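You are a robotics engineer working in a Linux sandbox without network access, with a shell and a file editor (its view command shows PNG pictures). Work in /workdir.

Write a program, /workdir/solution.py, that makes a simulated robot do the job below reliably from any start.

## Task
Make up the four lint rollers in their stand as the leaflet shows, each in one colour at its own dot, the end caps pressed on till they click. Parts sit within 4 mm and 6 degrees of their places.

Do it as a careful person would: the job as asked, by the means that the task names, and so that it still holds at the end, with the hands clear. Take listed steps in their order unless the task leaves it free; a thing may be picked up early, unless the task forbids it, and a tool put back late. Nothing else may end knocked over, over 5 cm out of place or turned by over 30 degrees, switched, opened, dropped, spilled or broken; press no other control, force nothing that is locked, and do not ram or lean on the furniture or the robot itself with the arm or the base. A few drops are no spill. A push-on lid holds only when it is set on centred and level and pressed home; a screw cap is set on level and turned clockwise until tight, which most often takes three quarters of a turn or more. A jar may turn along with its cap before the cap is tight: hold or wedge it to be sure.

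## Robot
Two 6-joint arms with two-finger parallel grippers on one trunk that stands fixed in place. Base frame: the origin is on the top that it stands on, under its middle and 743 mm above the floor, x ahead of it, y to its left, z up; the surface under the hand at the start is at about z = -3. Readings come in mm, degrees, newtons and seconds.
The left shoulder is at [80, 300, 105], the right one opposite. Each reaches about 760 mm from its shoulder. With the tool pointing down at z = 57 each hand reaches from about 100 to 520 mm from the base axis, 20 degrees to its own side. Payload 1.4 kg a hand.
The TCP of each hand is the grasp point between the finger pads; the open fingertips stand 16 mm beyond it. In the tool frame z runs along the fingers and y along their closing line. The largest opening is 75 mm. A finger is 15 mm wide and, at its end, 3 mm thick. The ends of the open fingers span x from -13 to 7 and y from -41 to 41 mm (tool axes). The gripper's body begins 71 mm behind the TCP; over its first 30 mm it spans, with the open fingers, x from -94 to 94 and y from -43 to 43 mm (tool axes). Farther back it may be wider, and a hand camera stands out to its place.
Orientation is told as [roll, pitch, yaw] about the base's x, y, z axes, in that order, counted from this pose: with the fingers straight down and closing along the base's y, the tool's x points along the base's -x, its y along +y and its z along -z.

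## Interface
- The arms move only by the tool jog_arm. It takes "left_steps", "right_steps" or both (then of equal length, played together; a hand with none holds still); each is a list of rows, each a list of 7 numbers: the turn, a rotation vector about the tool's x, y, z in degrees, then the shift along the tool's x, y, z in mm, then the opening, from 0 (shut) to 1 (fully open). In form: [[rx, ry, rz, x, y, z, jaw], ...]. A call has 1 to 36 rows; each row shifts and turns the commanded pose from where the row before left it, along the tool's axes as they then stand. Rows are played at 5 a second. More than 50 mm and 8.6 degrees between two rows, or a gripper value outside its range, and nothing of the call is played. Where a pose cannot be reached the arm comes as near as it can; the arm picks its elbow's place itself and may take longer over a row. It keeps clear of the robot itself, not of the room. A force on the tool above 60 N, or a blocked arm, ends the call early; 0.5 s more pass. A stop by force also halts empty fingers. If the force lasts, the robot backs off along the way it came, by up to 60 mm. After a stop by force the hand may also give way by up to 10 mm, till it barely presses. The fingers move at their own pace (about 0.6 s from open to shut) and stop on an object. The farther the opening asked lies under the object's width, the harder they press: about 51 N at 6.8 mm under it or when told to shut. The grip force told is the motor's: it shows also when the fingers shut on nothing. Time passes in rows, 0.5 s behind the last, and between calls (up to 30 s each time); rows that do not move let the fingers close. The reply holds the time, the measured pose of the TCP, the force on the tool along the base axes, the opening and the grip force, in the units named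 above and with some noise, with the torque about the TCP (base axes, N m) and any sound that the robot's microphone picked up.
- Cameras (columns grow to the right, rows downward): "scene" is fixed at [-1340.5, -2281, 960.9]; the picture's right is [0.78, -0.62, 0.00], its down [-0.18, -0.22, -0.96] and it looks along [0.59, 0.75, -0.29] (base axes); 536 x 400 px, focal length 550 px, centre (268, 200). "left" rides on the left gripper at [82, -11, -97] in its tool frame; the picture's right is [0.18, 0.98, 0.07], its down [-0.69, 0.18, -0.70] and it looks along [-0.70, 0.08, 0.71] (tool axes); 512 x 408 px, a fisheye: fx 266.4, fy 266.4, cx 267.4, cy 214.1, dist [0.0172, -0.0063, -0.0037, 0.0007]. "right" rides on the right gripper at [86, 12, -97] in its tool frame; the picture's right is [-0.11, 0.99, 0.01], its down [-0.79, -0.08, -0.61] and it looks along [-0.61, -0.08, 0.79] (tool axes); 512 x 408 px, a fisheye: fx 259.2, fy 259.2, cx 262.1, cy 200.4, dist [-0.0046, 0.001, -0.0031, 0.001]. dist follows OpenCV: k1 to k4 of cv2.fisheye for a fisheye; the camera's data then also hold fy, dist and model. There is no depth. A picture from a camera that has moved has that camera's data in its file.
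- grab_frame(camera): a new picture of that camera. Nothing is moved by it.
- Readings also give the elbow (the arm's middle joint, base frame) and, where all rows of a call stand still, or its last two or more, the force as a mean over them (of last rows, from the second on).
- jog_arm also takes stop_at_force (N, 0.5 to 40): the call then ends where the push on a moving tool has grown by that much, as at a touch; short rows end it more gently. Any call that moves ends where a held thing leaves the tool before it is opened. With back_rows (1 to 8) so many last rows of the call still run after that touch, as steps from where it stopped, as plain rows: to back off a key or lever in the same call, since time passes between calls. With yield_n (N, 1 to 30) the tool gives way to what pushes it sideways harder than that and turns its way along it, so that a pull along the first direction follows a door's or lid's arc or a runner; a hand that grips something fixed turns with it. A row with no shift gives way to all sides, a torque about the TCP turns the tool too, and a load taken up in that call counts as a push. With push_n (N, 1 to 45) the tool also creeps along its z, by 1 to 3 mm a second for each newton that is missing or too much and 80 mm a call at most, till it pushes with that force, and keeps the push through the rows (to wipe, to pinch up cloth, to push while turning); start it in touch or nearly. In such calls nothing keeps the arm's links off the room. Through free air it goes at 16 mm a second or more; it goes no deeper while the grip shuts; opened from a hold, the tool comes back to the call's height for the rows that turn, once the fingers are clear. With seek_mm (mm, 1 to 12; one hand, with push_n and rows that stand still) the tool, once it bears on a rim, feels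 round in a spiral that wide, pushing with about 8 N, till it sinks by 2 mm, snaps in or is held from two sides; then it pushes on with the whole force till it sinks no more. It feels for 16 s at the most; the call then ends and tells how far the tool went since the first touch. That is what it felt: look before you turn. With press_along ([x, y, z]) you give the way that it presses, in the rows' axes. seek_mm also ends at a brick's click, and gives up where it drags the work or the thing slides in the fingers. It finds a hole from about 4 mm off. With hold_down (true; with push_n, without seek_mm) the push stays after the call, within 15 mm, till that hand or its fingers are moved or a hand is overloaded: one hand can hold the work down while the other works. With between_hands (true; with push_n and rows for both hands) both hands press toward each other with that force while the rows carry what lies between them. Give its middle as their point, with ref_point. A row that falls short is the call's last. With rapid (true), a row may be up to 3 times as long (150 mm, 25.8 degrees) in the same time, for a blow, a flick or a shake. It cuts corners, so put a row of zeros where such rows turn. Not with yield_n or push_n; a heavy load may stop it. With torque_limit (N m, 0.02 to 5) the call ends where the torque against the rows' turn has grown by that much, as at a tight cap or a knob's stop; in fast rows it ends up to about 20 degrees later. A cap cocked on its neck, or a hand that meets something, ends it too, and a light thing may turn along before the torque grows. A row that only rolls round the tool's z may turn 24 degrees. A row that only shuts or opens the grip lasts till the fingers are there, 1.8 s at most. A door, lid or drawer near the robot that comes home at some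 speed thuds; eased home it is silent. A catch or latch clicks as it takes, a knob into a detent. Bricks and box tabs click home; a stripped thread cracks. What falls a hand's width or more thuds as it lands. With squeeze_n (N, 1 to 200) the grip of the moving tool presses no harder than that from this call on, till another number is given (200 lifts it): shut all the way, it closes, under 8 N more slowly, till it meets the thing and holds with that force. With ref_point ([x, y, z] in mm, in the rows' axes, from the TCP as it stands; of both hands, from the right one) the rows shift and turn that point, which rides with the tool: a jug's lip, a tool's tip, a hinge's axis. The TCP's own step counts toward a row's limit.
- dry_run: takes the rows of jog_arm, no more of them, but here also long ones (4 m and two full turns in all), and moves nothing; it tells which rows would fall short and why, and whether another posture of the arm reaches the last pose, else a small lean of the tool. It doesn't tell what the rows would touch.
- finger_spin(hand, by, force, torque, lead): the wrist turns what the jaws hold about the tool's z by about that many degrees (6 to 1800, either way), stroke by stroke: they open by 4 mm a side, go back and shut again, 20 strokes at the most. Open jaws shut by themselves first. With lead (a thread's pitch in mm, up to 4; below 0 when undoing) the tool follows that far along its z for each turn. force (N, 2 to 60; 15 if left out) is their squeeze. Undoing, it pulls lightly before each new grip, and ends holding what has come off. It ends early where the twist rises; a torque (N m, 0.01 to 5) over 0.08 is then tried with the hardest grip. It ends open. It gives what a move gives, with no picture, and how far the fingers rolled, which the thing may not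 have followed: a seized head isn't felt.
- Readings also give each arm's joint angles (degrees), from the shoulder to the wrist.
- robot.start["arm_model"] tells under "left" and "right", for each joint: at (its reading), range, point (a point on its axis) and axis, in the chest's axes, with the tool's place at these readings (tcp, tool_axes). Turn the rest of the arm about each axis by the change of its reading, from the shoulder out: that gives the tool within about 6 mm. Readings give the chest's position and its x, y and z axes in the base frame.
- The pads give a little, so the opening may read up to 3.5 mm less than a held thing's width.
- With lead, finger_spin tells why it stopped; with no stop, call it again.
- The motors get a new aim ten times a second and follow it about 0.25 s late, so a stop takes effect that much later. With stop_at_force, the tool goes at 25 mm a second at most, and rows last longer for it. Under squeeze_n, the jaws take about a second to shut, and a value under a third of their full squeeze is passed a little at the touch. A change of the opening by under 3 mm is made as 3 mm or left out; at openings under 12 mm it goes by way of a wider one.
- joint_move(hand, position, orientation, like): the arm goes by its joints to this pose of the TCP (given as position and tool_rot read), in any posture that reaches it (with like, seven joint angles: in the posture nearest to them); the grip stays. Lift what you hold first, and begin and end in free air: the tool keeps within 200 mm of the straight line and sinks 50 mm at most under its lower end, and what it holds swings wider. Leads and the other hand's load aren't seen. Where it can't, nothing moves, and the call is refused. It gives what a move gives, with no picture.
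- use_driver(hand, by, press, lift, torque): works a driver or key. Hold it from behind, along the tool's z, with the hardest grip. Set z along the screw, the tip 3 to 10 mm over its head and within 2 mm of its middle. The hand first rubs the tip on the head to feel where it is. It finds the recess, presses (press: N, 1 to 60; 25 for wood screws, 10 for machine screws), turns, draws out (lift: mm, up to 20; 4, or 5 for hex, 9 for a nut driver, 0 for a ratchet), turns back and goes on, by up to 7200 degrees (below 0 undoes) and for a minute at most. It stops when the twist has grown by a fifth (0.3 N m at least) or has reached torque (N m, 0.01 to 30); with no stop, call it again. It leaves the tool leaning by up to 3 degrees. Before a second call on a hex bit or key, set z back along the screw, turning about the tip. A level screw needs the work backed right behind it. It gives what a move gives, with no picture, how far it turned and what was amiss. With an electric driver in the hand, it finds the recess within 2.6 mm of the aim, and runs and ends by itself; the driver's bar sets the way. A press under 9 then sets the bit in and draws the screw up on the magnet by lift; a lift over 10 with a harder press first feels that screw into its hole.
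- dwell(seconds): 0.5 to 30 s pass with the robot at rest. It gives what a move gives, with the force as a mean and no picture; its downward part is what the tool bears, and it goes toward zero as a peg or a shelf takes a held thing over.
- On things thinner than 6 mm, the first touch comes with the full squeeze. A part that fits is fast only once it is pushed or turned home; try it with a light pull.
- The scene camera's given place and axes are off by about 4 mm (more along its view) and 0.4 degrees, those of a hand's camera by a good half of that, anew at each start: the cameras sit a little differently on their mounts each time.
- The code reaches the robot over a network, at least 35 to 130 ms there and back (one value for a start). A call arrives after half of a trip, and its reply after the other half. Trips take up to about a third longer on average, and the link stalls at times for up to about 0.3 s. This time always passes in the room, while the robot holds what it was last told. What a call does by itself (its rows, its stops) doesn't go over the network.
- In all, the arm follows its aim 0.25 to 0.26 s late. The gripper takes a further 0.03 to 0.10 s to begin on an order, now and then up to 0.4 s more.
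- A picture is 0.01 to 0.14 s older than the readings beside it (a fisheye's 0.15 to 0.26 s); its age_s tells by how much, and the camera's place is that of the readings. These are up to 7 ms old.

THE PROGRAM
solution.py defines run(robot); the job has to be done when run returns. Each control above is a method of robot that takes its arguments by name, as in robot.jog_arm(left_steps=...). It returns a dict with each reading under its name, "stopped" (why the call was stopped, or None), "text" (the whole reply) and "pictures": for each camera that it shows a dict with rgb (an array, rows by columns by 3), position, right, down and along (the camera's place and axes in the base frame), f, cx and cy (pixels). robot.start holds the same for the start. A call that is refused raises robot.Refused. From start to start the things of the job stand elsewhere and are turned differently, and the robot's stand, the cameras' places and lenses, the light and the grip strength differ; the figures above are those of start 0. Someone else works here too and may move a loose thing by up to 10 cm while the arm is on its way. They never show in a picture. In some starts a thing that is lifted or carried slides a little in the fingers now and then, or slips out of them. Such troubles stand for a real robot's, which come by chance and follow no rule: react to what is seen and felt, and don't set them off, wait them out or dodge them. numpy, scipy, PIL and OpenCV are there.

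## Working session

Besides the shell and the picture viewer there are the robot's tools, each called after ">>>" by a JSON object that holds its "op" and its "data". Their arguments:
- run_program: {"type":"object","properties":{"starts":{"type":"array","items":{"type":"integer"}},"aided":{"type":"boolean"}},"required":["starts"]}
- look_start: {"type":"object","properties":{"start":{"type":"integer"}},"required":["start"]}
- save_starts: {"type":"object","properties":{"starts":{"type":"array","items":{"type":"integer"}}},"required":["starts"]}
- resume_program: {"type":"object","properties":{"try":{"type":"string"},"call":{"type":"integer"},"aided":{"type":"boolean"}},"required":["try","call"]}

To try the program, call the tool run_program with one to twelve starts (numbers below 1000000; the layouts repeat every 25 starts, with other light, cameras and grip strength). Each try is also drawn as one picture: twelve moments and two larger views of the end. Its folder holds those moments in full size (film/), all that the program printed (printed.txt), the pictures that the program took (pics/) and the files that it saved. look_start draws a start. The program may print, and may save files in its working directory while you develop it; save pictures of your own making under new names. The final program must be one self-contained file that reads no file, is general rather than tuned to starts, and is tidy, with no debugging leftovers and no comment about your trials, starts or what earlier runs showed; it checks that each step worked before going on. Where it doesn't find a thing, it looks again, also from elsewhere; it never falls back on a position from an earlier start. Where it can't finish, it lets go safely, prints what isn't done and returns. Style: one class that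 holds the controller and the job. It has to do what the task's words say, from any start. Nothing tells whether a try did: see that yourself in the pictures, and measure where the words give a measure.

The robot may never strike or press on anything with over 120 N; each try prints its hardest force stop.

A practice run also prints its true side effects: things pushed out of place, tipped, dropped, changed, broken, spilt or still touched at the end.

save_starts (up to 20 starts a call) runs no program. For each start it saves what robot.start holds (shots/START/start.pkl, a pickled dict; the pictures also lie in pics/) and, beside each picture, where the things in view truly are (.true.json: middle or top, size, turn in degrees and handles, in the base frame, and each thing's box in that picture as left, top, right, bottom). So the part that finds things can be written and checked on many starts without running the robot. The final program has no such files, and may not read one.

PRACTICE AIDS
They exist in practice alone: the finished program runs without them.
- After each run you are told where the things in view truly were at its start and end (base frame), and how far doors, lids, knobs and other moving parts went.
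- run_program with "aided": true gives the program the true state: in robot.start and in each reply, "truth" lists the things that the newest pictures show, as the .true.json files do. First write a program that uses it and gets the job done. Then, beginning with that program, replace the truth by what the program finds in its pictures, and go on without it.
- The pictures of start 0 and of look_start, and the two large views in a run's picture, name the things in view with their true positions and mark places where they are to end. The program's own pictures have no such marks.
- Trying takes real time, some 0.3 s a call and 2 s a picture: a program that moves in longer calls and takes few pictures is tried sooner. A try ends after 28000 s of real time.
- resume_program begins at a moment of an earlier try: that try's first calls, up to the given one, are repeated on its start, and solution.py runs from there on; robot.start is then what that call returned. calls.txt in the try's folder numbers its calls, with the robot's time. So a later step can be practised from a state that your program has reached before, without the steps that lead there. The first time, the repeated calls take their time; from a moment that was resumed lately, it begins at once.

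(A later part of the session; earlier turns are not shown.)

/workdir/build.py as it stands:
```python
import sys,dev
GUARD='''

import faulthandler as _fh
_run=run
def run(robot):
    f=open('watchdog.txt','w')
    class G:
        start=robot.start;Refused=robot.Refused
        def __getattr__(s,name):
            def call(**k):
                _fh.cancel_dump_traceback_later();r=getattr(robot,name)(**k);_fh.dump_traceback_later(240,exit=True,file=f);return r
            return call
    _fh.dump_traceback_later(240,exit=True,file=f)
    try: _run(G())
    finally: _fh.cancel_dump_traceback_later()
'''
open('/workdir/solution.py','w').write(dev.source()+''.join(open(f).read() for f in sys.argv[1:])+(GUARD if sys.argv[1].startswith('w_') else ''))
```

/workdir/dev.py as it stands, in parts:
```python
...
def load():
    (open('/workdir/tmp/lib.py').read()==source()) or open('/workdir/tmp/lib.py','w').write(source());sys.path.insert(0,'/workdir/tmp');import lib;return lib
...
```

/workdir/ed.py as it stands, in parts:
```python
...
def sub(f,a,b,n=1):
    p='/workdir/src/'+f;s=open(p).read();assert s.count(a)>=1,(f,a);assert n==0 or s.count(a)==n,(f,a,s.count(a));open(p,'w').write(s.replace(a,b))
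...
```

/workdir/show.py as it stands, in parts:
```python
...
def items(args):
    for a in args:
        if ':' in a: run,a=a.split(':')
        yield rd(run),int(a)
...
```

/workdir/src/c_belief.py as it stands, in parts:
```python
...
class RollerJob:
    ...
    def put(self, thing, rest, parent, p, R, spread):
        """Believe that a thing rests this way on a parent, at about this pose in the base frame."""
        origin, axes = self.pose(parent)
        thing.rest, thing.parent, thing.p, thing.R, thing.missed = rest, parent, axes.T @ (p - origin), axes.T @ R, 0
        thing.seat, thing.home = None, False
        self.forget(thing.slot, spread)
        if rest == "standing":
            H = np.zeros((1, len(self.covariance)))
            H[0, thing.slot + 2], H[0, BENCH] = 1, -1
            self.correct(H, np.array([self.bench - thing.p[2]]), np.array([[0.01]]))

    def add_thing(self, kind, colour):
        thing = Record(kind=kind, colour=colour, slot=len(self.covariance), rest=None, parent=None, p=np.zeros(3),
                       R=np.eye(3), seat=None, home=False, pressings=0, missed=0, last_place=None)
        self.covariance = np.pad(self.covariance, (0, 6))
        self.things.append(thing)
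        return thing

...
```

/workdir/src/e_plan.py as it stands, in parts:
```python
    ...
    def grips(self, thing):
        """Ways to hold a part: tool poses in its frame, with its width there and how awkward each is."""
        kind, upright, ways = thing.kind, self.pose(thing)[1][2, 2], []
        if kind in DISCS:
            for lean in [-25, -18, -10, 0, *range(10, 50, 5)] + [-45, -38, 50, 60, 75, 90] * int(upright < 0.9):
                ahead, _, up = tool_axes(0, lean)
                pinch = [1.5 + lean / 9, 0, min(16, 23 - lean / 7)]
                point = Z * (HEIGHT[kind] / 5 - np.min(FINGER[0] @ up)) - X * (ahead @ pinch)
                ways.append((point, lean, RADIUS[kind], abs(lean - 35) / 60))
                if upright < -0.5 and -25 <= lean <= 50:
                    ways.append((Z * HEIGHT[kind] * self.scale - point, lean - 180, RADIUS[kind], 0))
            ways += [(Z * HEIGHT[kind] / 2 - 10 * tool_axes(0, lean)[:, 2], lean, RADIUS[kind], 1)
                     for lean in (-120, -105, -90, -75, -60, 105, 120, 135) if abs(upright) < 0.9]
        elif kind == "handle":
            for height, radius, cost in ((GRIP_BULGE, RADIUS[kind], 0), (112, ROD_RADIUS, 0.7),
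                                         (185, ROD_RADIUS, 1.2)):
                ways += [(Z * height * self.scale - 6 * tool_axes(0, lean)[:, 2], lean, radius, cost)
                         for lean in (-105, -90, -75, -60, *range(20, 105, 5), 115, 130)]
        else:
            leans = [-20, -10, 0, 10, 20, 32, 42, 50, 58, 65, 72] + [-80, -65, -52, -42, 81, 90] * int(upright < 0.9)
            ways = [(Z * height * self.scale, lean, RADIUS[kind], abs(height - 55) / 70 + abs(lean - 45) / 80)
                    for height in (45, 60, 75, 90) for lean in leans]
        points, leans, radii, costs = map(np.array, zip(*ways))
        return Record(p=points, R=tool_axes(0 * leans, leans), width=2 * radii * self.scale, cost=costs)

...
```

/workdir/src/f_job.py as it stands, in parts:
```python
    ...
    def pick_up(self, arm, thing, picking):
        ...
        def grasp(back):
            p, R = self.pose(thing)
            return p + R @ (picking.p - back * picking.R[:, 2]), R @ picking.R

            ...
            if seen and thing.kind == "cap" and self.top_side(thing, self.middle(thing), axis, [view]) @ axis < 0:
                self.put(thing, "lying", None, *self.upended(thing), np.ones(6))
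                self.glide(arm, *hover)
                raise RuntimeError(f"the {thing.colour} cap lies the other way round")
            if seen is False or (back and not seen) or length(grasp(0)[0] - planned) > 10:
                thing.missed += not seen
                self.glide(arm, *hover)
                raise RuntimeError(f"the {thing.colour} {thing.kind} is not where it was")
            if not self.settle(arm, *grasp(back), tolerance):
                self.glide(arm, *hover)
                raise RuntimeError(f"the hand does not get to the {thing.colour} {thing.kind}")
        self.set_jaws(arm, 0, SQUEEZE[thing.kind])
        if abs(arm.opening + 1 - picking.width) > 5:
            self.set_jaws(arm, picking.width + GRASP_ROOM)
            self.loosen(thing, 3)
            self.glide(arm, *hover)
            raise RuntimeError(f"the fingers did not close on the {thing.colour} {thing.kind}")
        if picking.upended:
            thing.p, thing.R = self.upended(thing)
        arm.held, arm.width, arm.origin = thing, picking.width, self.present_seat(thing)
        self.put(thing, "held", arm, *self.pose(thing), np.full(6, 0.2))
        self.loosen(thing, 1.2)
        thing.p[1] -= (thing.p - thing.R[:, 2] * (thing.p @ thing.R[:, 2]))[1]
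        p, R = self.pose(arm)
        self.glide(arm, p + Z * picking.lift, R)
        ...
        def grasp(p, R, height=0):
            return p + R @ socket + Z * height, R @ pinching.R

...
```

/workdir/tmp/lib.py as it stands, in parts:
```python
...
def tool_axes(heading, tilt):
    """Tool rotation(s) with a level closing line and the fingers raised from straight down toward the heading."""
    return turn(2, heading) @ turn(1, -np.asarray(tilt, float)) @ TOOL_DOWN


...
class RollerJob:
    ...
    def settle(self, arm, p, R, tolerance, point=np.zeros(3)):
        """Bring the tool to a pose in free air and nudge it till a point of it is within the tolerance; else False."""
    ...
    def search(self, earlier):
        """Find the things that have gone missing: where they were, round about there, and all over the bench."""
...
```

View /workdir/runs/040_start114/film.png

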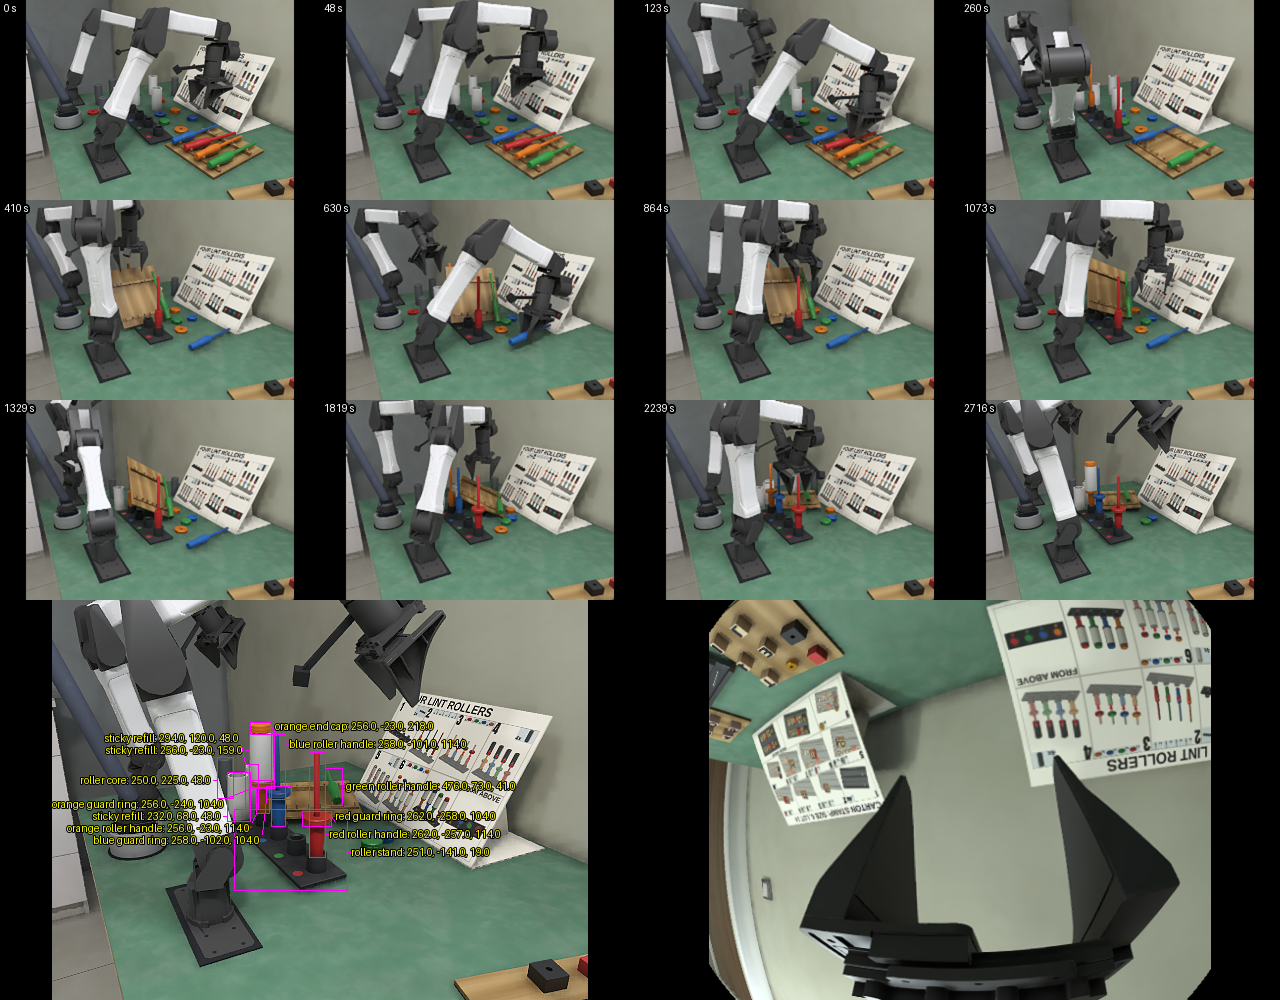

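```bash
cd /workdir && cat > t124.py <<'E'
import re,glob,numpy as np,collections
W={'ring':49.6,'core':37.4,'refill':48.1,'cap':42.4}
D=collections.defaultdict(list)
for d in sorted(glob.glob('runs/0[234]*_start*')):
    try: t=open(d+'/log.txt').read()
    except: continue
    m=re.search(r'SURVEY.*scale ([\d.]+)',t)
    if not m: continue
    sc=float(m.group(1))
    for mv in re.split(r'(?m)^(?=\d+ (?:MOVE|PRESS))',t)[1:]:
        h=mv.split()
        if h[1]!='MOVE': continue
        kind=re.sub(r'\d','',h[4][1:]);hh=int(re.search(r' h (-?\d+)',mv).group(1))
        j=re.search(r'(?:glide \[[^\]]*\] err \[([^\]]*)\] F \[([^\]]*)\]\n)(\d+)\s+jaws \[ ?0 +\d+\] ([\d.]+) ([\d.]+)\n\d+\s+glide \[[^\]]*\] err \[([^\]]*)\] F \[([^\]]*)\]',mv)
        if not j: continue
        if kind=='handle': kind,w=('bulge',27) if hh<90 else ('rod',9.6)
        else: w=W[kind]
        e0=np.array(j.group(1).split(),float);e=np.array(j.group(6).split(),float);F=np.array(j.group(7).split(','),float)
        D[kind].append((float(j.group(4))-w*sc,e[2],F[2],np.linalg.norm(e0*[1,1,.7]),d[5:]+':'+j.group(3)))
for k,v in D.items():
    print(k,len(v))
    for i,n in enumerate(('open-width','lift err z','Fz','settle')):
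        a=np.array([x[i] for x in v]);o=np.argsort(a)
        print('  ',n,np.percentile(a,[1,5,50,95,99]).round(1),'low',[(round(a[x],1),v[x][-1]) for x in o[:3]],'high',[(round(a[x],1),v[x][-1]) for x in o[-4:]])
E
python t124.py | sed 's/np.float64//g; s/_start/_/g'
```

```text
rod 207
   open-width [-0.7 -0.6 -0.4 -0.2 -0.1] low [((-0.9), '032_35:243'), ((-0.8), '032_81:284'), ((-0.7), '037_21:133')] high [((-0.1), '026_9:129'), ((-0.1), '032_38:112'), ((-0.1), '032_38:168'), ((3.8), '040_114:224')]
   lift err z [-4.5 -3.1 -1.1  0.6  2.4] low [((-6.3), '040_114:224'), ((-4.7), '028_16:87'), ((-4.5), '029_19:156')] high [((1.6), '026_9:338'), ((2.5), '037_96:98'), ((2.5), '036_45:242'), ((2.7), '030_6:306')]
   Fz [-3.3 -3.  -2.1 -1.2 -0.9] low [((-4.1), '040_114:224'), ((-3.6), '026_7:186'), ((-3.3), '036_20:88')] high [((-0.9), '024_2:180'), ((-0.9), '040_114:159'), ((-0.9), '032_33:192'), ((-0.6), '032_32:159')]
   settle [0.2 0.4 0.8 1.4 1.9] low [((0.2), '029_15:174'), ((0.2), '036_63:85'), ((0.2), '040_114:159')] high [((1.7), '032_29:350'), ((1.9), '040_114:224'), ((1.9), '031_25:282'), ((3.2), '032_30:123')]
bulge 249
   open-width [-0.7 -0.6 -0.4 -0.1  0.1] low [((-0.7), '033_58:190'), ((-0.7), '030_39:203'), ((-0.7), '040_110:158')] high [((-0.0), '032_35:310'), ((0.1), '029_18:159'), ((0.1), '032_38:299'), ((0.9), '032_30:250')]
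   lift err z [-5.5 -3.8 -1.   0.6  1. ] low [((-6.8), '030_34:141'), ((-6.1), '029_18:159'), ((-6.0), '026_9:239')] high [((1.0), '022_5:252'), ((1.0), '024_5:220'), ((1.1), '032_35:284'), ((1.3), '032_33:232')]
   Fz [-3.7 -3.5 -2.4 -1.3 -0.9] low [((-4.2), '031_25:194'), ((-4.1), '030_40:158'), ((-3.7), '031_56:168')] high [((-1.0), '032_30:250'), ((-0.8), '024_4:197'), ((-0.8), '040_110:195'), ((-0.8), '040_122:123')]
   settle [0.2 0.3 0.8 1.2 1.8] low [((0.2), '029_18:241'), ((0.2), '028_9:214'), ((0.2), '029_15:276')] high [((1.5), '037_96:220'), ((2.2), '032_38:299'), ((2.8), '032_30:250'), ((3.1), '029_15:425')]
ring 365
   open-width [-2.1 -2.  -0.9 -0.2 -0.1] low [((-2.3), '028_16:473'), ((-2.3), '040_114:1316'), ((-2.2), '037_131:316')] high [((-0.1), '026_13:362'), ((-0.1), '026_13:318'), ((-0.1), '026_13:402'), ((-0.1), '024_4:363')]
   lift err z [-4.6 -2.8 -1.   1.2  2.7] low [((-6.4), '040_114:1316'), ((-5.6), '026_5:419'), ((-5.1), '032_38:505')] high [((3.0), '029_19:564'), ((3.5), '033_106:438'), ((3.7), '036_45:399'), ((6.0), '029_18:441')]
   Fz [-3.5 -2.9 -2.  -1.1 -0.8] low [((-3.6), '032_81:1060'), ((-3.5), '040_114:1316'), ((-3.5), '030_34:634')] high [((-0.8), '028_17:272'), ((-0.7), '040_116:313'), ((-0.6), '040_119:550'), ((-0.6), '033_50:358')]
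   settle [0.2 0.3 0.8 1.3 1.8] low [((0.1), '036_71:513'), ((0.1), '032_81:1086'), ((0.2), '024_2:438')] high [((1.8), '033_106:389'), ((2.4), '024_4:407'), ((3.4), '022_4:349'), ((4.0), '026_10:285')]
core 295
   open-width [-1.6 -1.5 -0.9 -0.4 -0.2] low [((-1.7), '033_36:570'), ((-1.7), '033_36:488'), ((-1.6), '028_1:422')] high [((-0.2), '030_40:638'), ((-0.2), '026_10:530'), ((-0.2), '026_13:523'), ((-0.1), '028_15:735')]
   lift err z [-4.8 -3.3 -0.8  1.4  3.4] low [((-6.9), '030_44:523'), ((-6.2), '033_58:407'), ((-5.4), '040_112:473')] high [((3.4), '037_96:516'), ((4.1), '033_59:749'), ((4.3), '037_21:704'), ((5.4), '030_40:500')]
   Fz [-3.5 -3.3 -2.4 -1.4 -0.9] low [((-3.6), '031_27:675'), ((-3.6), '040_122:547'), ((-3.5), '030_44:523')] high [((-0.9), '032_38:851'), ((-0.9), '026_13:478'), ((-0.7), '040_116:621'), ((0.4), '032_32:845')]
   settle [0.2 0.3 0.8 1.3 2.5] low [((0.1), '036_71:549'), ((0.1), '040_112:558'), ((0.2), '026_11:768')] high [((2.5), '029_19:802'), ((3.0), '032_38:718'), ((3.1), '032_33:824'), ((3.8), '032_38:785')]
refill 262
   open-width [-1.4 -1.3 -0.8 -0.2 -0. ] low [((-1.4), '028_16:766'), ((-1.4), '028_16:808'), ((-1.4), '031_31:762')] high [((-0.1), '028_15:775'), ((0.0), '026_13:687'), ((0.0), '026_13:725'), ((0.0), '024_2:718')]
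   lift err z [-6.4 -4.8 -1.6  0.5  2.9] low [((-10.8), '028_9:887'), ((-9.0), '033_36:651'), ((-6.5), '026_8:1028')] high [((2.9), '040_109:915'), ((2.9), '031_41:723'), ((3.8), '032_35:1130'), ((4.3), '031_25:714')]
   Fz [-4.1 -3.7 -2.5 -1.7 -1.2] low [((-4.4), '028_17:697'), ((-4.1), '028_15:816'), ((-4.1), '030_40:675')] high [((-1.2), '040_122:699'), ((-1.2), '036_46:534'), ((-1.1), '032_32:1163'), ((-0.9), '033_58:571')]
   settle [0.2 0.3 0.8 1.3 1.6] low [((0.1), '031_31:856'), ((0.2), '040_118:664'), ((0.2), '028_16:808')] high [((1.6), '033_59:795'), ((1.6), '032_38:935'), ((1.6), '033_58:654'), ((3.3), '036_63:632')]
cap 289
   open-width [-1.3 -1.1 -0.6 -0.2  0. ] low [((-2.6), '031_41:1564'), ((-2.3), '031_41:1754'), ((-1.5), '031_41:1168')] high [((0.0), '033_50:823'), ((0.0), '033_50:875'), ((0.1), '026_13:919'), ((0.1), '026_13:978')]
   lift err z [-3.1 -2.4 -0.8  2.   4.2] low [((-4.9), '031_41:1100'), ((-3.9), '028_16:904'), ((-3.2), '028_16:849')] high [((4.1), '031_31:1043'), ((5.1), '033_59:967'), ((6.2), '036_45:871'), ((10.7), '028_9:1024')]
   Fz [-3.2 -2.9 -2.1 -1.1 -0.8] low [((-3.6), '031_42:798'), ((-3.4), '026_12:1065'), ((-3.2), '026_12:884')] high [((-0.8), '032_32:1795'), ((-0.7), '040_119:1028'), ((-0.6), '032_35:1893'), ((-0.6), '032_32:2003')]
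   settle [0.2 0.3 0.8 1.3 1.7] low [((0.1), '032_81:2109'), ((0.2), '024_0:1092'), ((0.2), '033_36:822')] high [((1.7), '040_123:780'), ((1.7), '026_13:978'), ((1.8), '033_59:1187'), ((2.5), '033_59:967')]
```

```bash
cd /workdir && cat > e1.py <<'E'
from ed import *
sub('c_belief.py','''        thing.seat, thing.home = None, False
        self.forget''','''        thing.seat, thing.home, thing.snags = None, False, []
        self.forget''')
sub('c_belief.py','pressings=0, missed=0, last_place=None)','pressings=0, missed=0, last_place=None, snags=[])')
sub('e_plan.py','''        """Ways to hold a part: tool poses in its frame, with its width there and how awkward each is."""''',
'''        """Ways to hold a part: tool poses in its frame, with its width there and how awkward each is.

        A stretch of the part where the fingers have met something else counts as more awkward.
        """''')
sub('e_plan.py','''        return Record(p=points, R=tool_axes(0 * leans, leans), width=2 * radii * self.scale, cost=costs)''',
'''        snags = sum(np.abs(points[:, 2] - height) < 12 for height in thing.snags)
        return Record(p=points, R=tool_axes(0 * leans, leans), width=2 * radii * self.scale,
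                      cost=costs + 3 * (snags - np.min(snags)))''')
sub('f_job.py','''            if not self.settle(arm, *grasp(back), tolerance):
                self.glide''','''            if not self.settle(arm, *grasp(back), tolerance):
                thing.snags.append(picking.p[2])
                self.glide''')
sub('f_job.py','''        if abs(arm.opening + 1 - picking.width) > 5:
''','''        if not -5 < arm.opening - picking.width < 1:
            thing.snags.append(picking.p[2])
''')
sub('f_job.py','''the fingers did not close on the {thing.colour} {thing.kind}")''','''the fingers did not close on the {thing.colour} {thing.kind} alone")''')
E
python e1.py && cat >> dev.py <<'E'
_up3=upgrade
def upgrade(st):
    for t in st['things']: vars(t).setdefault('snags',[])
    return _up3(st)
E
python -c "import dev;dev.load()"; cat mk.sh; cat w_dev.py | head -150; ls runs/040_start114/c0[12]*
```

```text
#!/bin/bash
# mk.sh [run_start call] : build the logging version, optionally resuming from a checkpoint
cd /workdir; python build.py w_dev.py
[ -n "$1" ] && sed -i "s#RESUME=None#RESUME='/workdir/runs/$1/c$(printf %04d $2).pkl'#" solution.py
[ -n "$1" ] && python -c "import base64,zlib;print('CKPT=%r'%base64.b64encode(zlib.compress(open('runs/$1/c%04d.pkl'%$2,'rb').read())))" >> solution.py
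[ -n "$SB" ] && sed -i "s#SETBACKS=3;#SETBACKS=$SB;#" solution.py
[ -n "$DROP" ] && sed -i "s#;DROP=0;#;DROP=$DROP;#" solution.py
python -c "import solution" && grep -o "SETBACKS=[0-9]*;.*" solution.py

import pickle,time,traceback,os
np.set_printoptions(precision=2,suppress=True,linewidth=200)
GONE=set();DEAD=set();TRIES=[];CAP=2400;DR=[];SETBACKS=3;RESUME=None;DROP=0;DROPPED=set();DRNG=np.random.default_rng()
class Proxy:
    def __init__(s,robot): s.r=robot;s.n=0;s.start=robot.start;s.Refused=robot.Refused
    def __getattr__(s,name):
        def call(**k):
            s.n+=1
            if s.n>CAP: raise ValueError('call cap')
            r=getattr(s.r,name)(**k)
            extra=[l for l in r['text'].split('\n') if l and not l.startswith(('t:','left_','right_','chest','left joints','right joints','stops so'))] if name!='grab_frame' else []
            if extra: P('  !!',name,*extra)
            return r
        return call
def P(*a): print(RB.n,*a,file=LOG,flush=True)
def nm(t): return t.colour[0]+t.kind+(str(t.slot//6%4) if t.colour=='grey' else '')
class Dev(RollerJob):
    def picture(s,arm):
        pic=s.robot.grab_frame(camera=arm.hand)['pictures'][arm.hand];rb=s.robot;s.robot=Record(grab_frame=lambda camera:{'pictures':{camera:pic}})
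        v=super().picture(arm);s.robot=rb;v.n=RB.n
        if len(SV)<22 and not RESUME:
            SV.append(dict(h=arm.hand,r=s.reading,pic=pic,slack=arm.slack))
            if len(SV)==22: pickle.dump(dict(log=SV,start=RB.start),open('log.pkl','wb'))
        else: pickle.dump((s.state(False),arm.hand,pic),open('v%04d.pkl'%RB.n,'wb'))
        return v
    def state(s,full=True): return {k:v for k,v in vars(s).items() if k!='robot' and (full or k not in('bare','foreign'))}
    def survey(s):
        if RESUME:
            return []
        v=super().survey();P('SURVEY bench %.1f scale %.3f'%(s.bench,s.scale),'missing',[nm(t) for t in s.things if not t.rest]);return v
    def anchor(s,arm):
        a=arm.adrift;super().anchor(arm)
        if a or arm.adrift: P('FOUND adrift',arm.hand,arm.adrift)
    def study(s,v):
        super().study(v);h=[a.held for a in s.arms.values() if a.held]
        P('  look',v.arm.hand,'seen',sum(x is True for x in v.seen.values()),'missed',*[nm(t) for t in s.things if v.seen.get(t.slot) is False],
          *([('| held',v.seen[h[0].slot]),h[0].p,h[0].R[:,2]] if h else []));return v
    def carry_out(s,m):
        pickle.dump(s.state(),open('c%04d.pkl'%RB.n,'wb'))
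        P('MOVE t=%.0f real=%.0f'%(s.reading['t'],time.time()-T0),nm(m.thing),m.arm.hand,m.seat.name or m.seat.place,'merit %.1f lean %.0f h %.0f slide %d'%(m.merit,angle_between(m.picking.R[:,2],-Z),m.picking.p[2],m.placing.slide),m.thing.p.round(),m.placing.postures[0].round())
        try: super().carry_out(m)
        except RuntimeError as e: P('SETBACK',e,[f.name for f in traceback.extract_tb(e.__traceback__)]);raise
        P(' placed',*s.offset_from(m.seat,m.thing),'tilt %.1f'%angle_between(s.pose(m.thing)[1][:,2],Z))
    def drive(s,arm,path,free=True):
        t=arm.held
        if DROP and t and free and len(path)>=9 and t.slot not in DROPPED:
            DROPPED.add(t.slot)
            if DRNG.random()<DROP*dict(handle=.6,ring=.7,core=.8,refill=.8,cap=1)[t.kind]:
                k=DRNG.integers(4,min(len(path)-2,11));P('DROP',nm(t),arm_chain(arm,path[k+1]).p.round());jog=RB.r.jog_arm;jaw=min(arm.width+14,75)/75
                def drop(**kw):
                    for r in kw[arm.hand+'_steps'][k:]: r[6]=jaw
                    RB.n+=1;return jog(**kw)
                RB.jog_arm=drop
                try: super().drive(arm,path[:k+4],False)
                finally: del RB.jog_arm
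                s.set_jaws(arm,0)
        q0=arm.q.copy();super().drive(arm,path,free);DR.append((RB.n,arm.hand,arm.held and arm.held.kind,free,q0,path[-1]-s.joint_errors(arm,path[-1]),arm.command.copy(),arm.q.copy()))
    def locate_missing(s,views):
        m=s.missing();super().locate_missing(views)
        if len(m)<8: P('FOUND',*[(nm(t),t.rest,*([(s.middle(t)-Z*s.bench).round(),t.R[:,2]] if t.rest else [])) for t in m])
    def search(s,*a):
        try: super().search(*a)
        except RuntimeError as e:
            P('SETBACK',e,[f.name for f in traceback.extract_tb(e.__traceback__)])
            if not str(e).startswith('not found'): raise
            for t in s.missing(): P('FOUND GIVE UP',nm(t));GONE.add(t.slot);DEAD.add(t.colour)
    def lacking(s,kind): return [c for c in super().lacking(kind) if c not in DEAD]
    def missing(s,*k): return [t for t in super().missing(*k) if t.slot not in GONE]
    def next_move(s,kind,colours):
        try:
            m=super().next_move(kind,colours);TRIES.append(m.thing.slot)
            if TRIES.count(m.thing.slot)>9: raise RuntimeError('too many tries '+nm(m.thing))
            return m
        except (RuntimeError,IndexError) as e:
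            pickle.dump(s.state(),open('c%04d.pkl'%RB.n,'wb'));P('FOUND GIVE UP',kind,colours,e)
            if DROP: DEAD.update([m.thing.colour] if 'tries' in str(e) and m.thing.colour!='grey' else colours)
            raise RuntimeError(str(e))
    def slide_stand(s):
        pickle.dump(s.state(),open('c%04d.pkl'%RB.n,'wb'));a=s.pose(s.stand)
        try: super().slide_stand()
        finally: b=s.pose(s.stand);P('FOUND slide',s.elbow_room(*a).round(),s.elbow_room(*b).round(),(b[0]-a[0]).round(),rotation_vector(b[1]@a[1].T)[2].round())
    def route(s,arm,goal):
        r=super().route(arm,goal)
        if r is None: P('NOROUTE',arm.hand);pickle.dump((s.state(False),arm.hand,goal),open('trap%04d.pk'%RB.n,'wb'))
        return r
    def stir(s,*a): P(' STIR');super().stir(*a)
    def push_down(s,arm):
        s.pushing=True;r=super().push_down(arm);s.pushing=False;return r
    def press_on(s,cap):
        pickle.dump(s.state(),open('c%04d.pkl'%RB.n,'wb'));P('PRESS',cap.colour)
        try: super().press_on(cap)
        except RuntimeError as e: P('SETBACK',e,[f.name for f in traceback.extract_tb(e.__traceback__)]);raise
    def play(s,arm,*a,**k):
        super().play(arm,*a,**k)
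        if getattr(s,'pushing',0): p,R=s.read_pose(arm.hand);P('   push',(p+R@FINGERTIPS).round(1),s.reading[arm.hand+'_contact_force'],(arm.command-arm.q).round(1),arm.command[3].round())
    def set_jaws(s,arm,*a):
        super().set_jaws(arm,*a);P(' jaws',np.array(a),arm.opening,s.reading[arm.hand+'_gripper_force'])
    def glide(s,arm,p,R,*a,**k):
        super().glide(arm,p,R,*a,**k);P('   glide',p.round(1),'err',(s.pose(arm)[0]-p).round(1),'F',s.reading[arm.hand+'_contact_force'])
    def offset_from(s,seat,thing):
        r=super().offset_from(seat,thing);P('    over mouth %.1f'%(r[0]-seat.entry),r[1][:2]);return r
def run(robot):
    global RB,LOG,SV,T0
    RB,LOG,SV,T0=Proxy(robot),open('log.txt','w'),[],time.time()
    if RESUME:
        import base64,zlib
        j=Dev.__new__(Dev);j.robot=RB;vars(j).update(pickle.loads(zlib.decompress(base64.b64decode(CKPT))));RB.n=int(RESUME[-8:-4])
        vars(j.stand).setdefault('dotted',True)
        P('RESUME',[j.read_pose(h)[0]-robot.start[h+'_position'] for h in SIDE if h+'_position' in robot.start])
    else: j=Dev(RB)
    global DRNG;DRNG=np.random.default_rng(int(abs(robot.start['left_position'][0]+robot.start['right_position'][2])*10))
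    try: j.run() if hasattr(j,'run') else j.work()
    except Exception as e: P(traceback.format_exc());print('EXC',repr(e))
    pickle.dump(j.state(),open('c%04d.pkl'%RB.n,'wb'));pickle.dump(DR,open('drives.pkl','wb'));P('END real=%.0f'%(time.time()-T0))
runs/040_start114/c0111.pkl
runs/040_start114/c0150.pkl
runs/040_start114/c0183.pkl
runs/040_start114/c0210.pkl
```

```bash
cd /workdir && sed -i "s/        vars(j.stand).setdefault('dotted',True)/        vars(j.stand).setdefault('dotted',True);[vars(t).setdefault('snags',[]) for t in j.things]/" w_dev.py && SB=16 ./mk.sh 040_start114 210 && sed -i 's/CAP=2400/CAP=350/' solution.py && ls runs/040_start114/calls.txt
```

```text
SETBACKS=16;RESUME='/workdir/runs/040_start114/c0210.pkl';DROP=0;DROPPED=set();DRNG=np.random.default_rng()
runs/040_start114/calls.txt
```

>>> {"op": "resume_program", "data": {"try": "040_start114", "call": 210}}

```text
start 114: the program ran to its end; ended at 514 s after 140 calls; force stops 0; side effects: roller guard0 is still touched; picture: runs/041_start114/film.png
truly, at the start (base frame, mm): roller stand middle [251.0, -141.0, 19.0], turned -89.0 degrees; orange roller handle middle [387.0, -437.0, 23.0], turned -82.0 degrees; orange guard ring middle [357.0, -256.0, 3.0], turned 167.0 degrees; roller core middle [250.0, 225.0, 48.0], turned 146.0 degrees; sticky refill middle [462.0, 190.0, 48.0], turned -105.0 degrees; blue roller handle middle [372.0, -332.0, 23.0], turned -82.0 degrees; blue guard ring middle [360.0, -88.0, 3.0], turned -71.0 degrees; roller core middle [163.0, 162.0, 48.0], turned -156.0 degrees; sticky refill middle [318.0, 90.0, 48.0], turned 163.0 degrees; green roller handle middle [394.0, -487.0, 23.0], turned -82.0 degrees; green guard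 ring middle [374.0, 214.0, 3.0], turned 61.0 degrees; roller core middle [553.0, 114.0, 48.0], turned 141.0 degrees; sticky refill middle [380.0, -17.0, 48.0], turned -99.0 degrees; red roller handle middle [385.0, -395.0, 23.0], turned -89.0 degrees; red guard ring middle [111.0, 67.0, 3.0], turned -119.0 degrees; roller core middle [136.0, -30.0, 48.0], turned 28.0 degrees
truly, at the end (base frame, mm): roller stand middle [251.0, -141.0, 19.0], turned -89.0 degrees; orange roller handle middle [256.0, -23.0, 114.0], turned -49.0 degrees; orange guard ring middle [257.0, -23.0, 229.0], turned 141.0 degrees; roller core middle [250.0, 225.0, 48.0], turned 146.0 degrees; sticky refill middle [462.0, 190.0, 48.0], turned -105.0 degrees; blue roller handle middle [258.0, -101.0, 114.0], turned 133.0 degrees; blue guard ring middle [360.0, -88.0, 3.0], turned -71.0 degrees; roller core middle [163.0, 162.0, 48.0], turned -156.0 degrees; sticky refill middle [318.0, 90.0, 48.0], turned 163.0 degrees; green roller handle middle [260.0, -180.0, 114.0], turned -91.0 degrees; green guard ring middle [374.0, 214.0, 3.0], turned 61.0 degrees; roller core middle [553.0, 114.0, 48.0], turned 141.0 degrees; sticky refill middle [380.0, -17.0, 48.0], turned -99.0 degrees; red roller handle middle [262.0, -257.0, 114.0], turned -53.0 degrees; red guard ring middle [262.0, -258.0, 104.0], turned 118.0 degrees; roller core middle [136.0, -30.0, 48.0], turned 28.0 degrees
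Setback: the fingers did not close on the blue handle alone
Setback: call cap
Setback: call cap
Setback: call cap
Setback: call cap
Setback: call cap
Setback: call cap
Setback: call cap
Setback: call cap
Setback: call cap
Setback: call cap
Setback: call cap
Setback: call cap
Setback: call cap
Setback: call cap
Setback: call cap
Setback: call cap
Stopped: call cap
While clearing away: call cap
While clearing away: call cap
While clearing away: call cap
While clearing away: call cap
Not done: no ring at orange, green, blue; no core at red, orange, green, blue; no refill at red, orange, green, blue; no cap at red, orange, green, blue
```

```bash
cd /workdir && SB=16 ./mk.sh && df -h /workdir | tail -1
```

```text
SETBACKS=16;RESUME=None;DROP=0;DROPPED=set();DRNG=np.random.default_rng()
/dev/vda        252G   38G   44G  47% /
```

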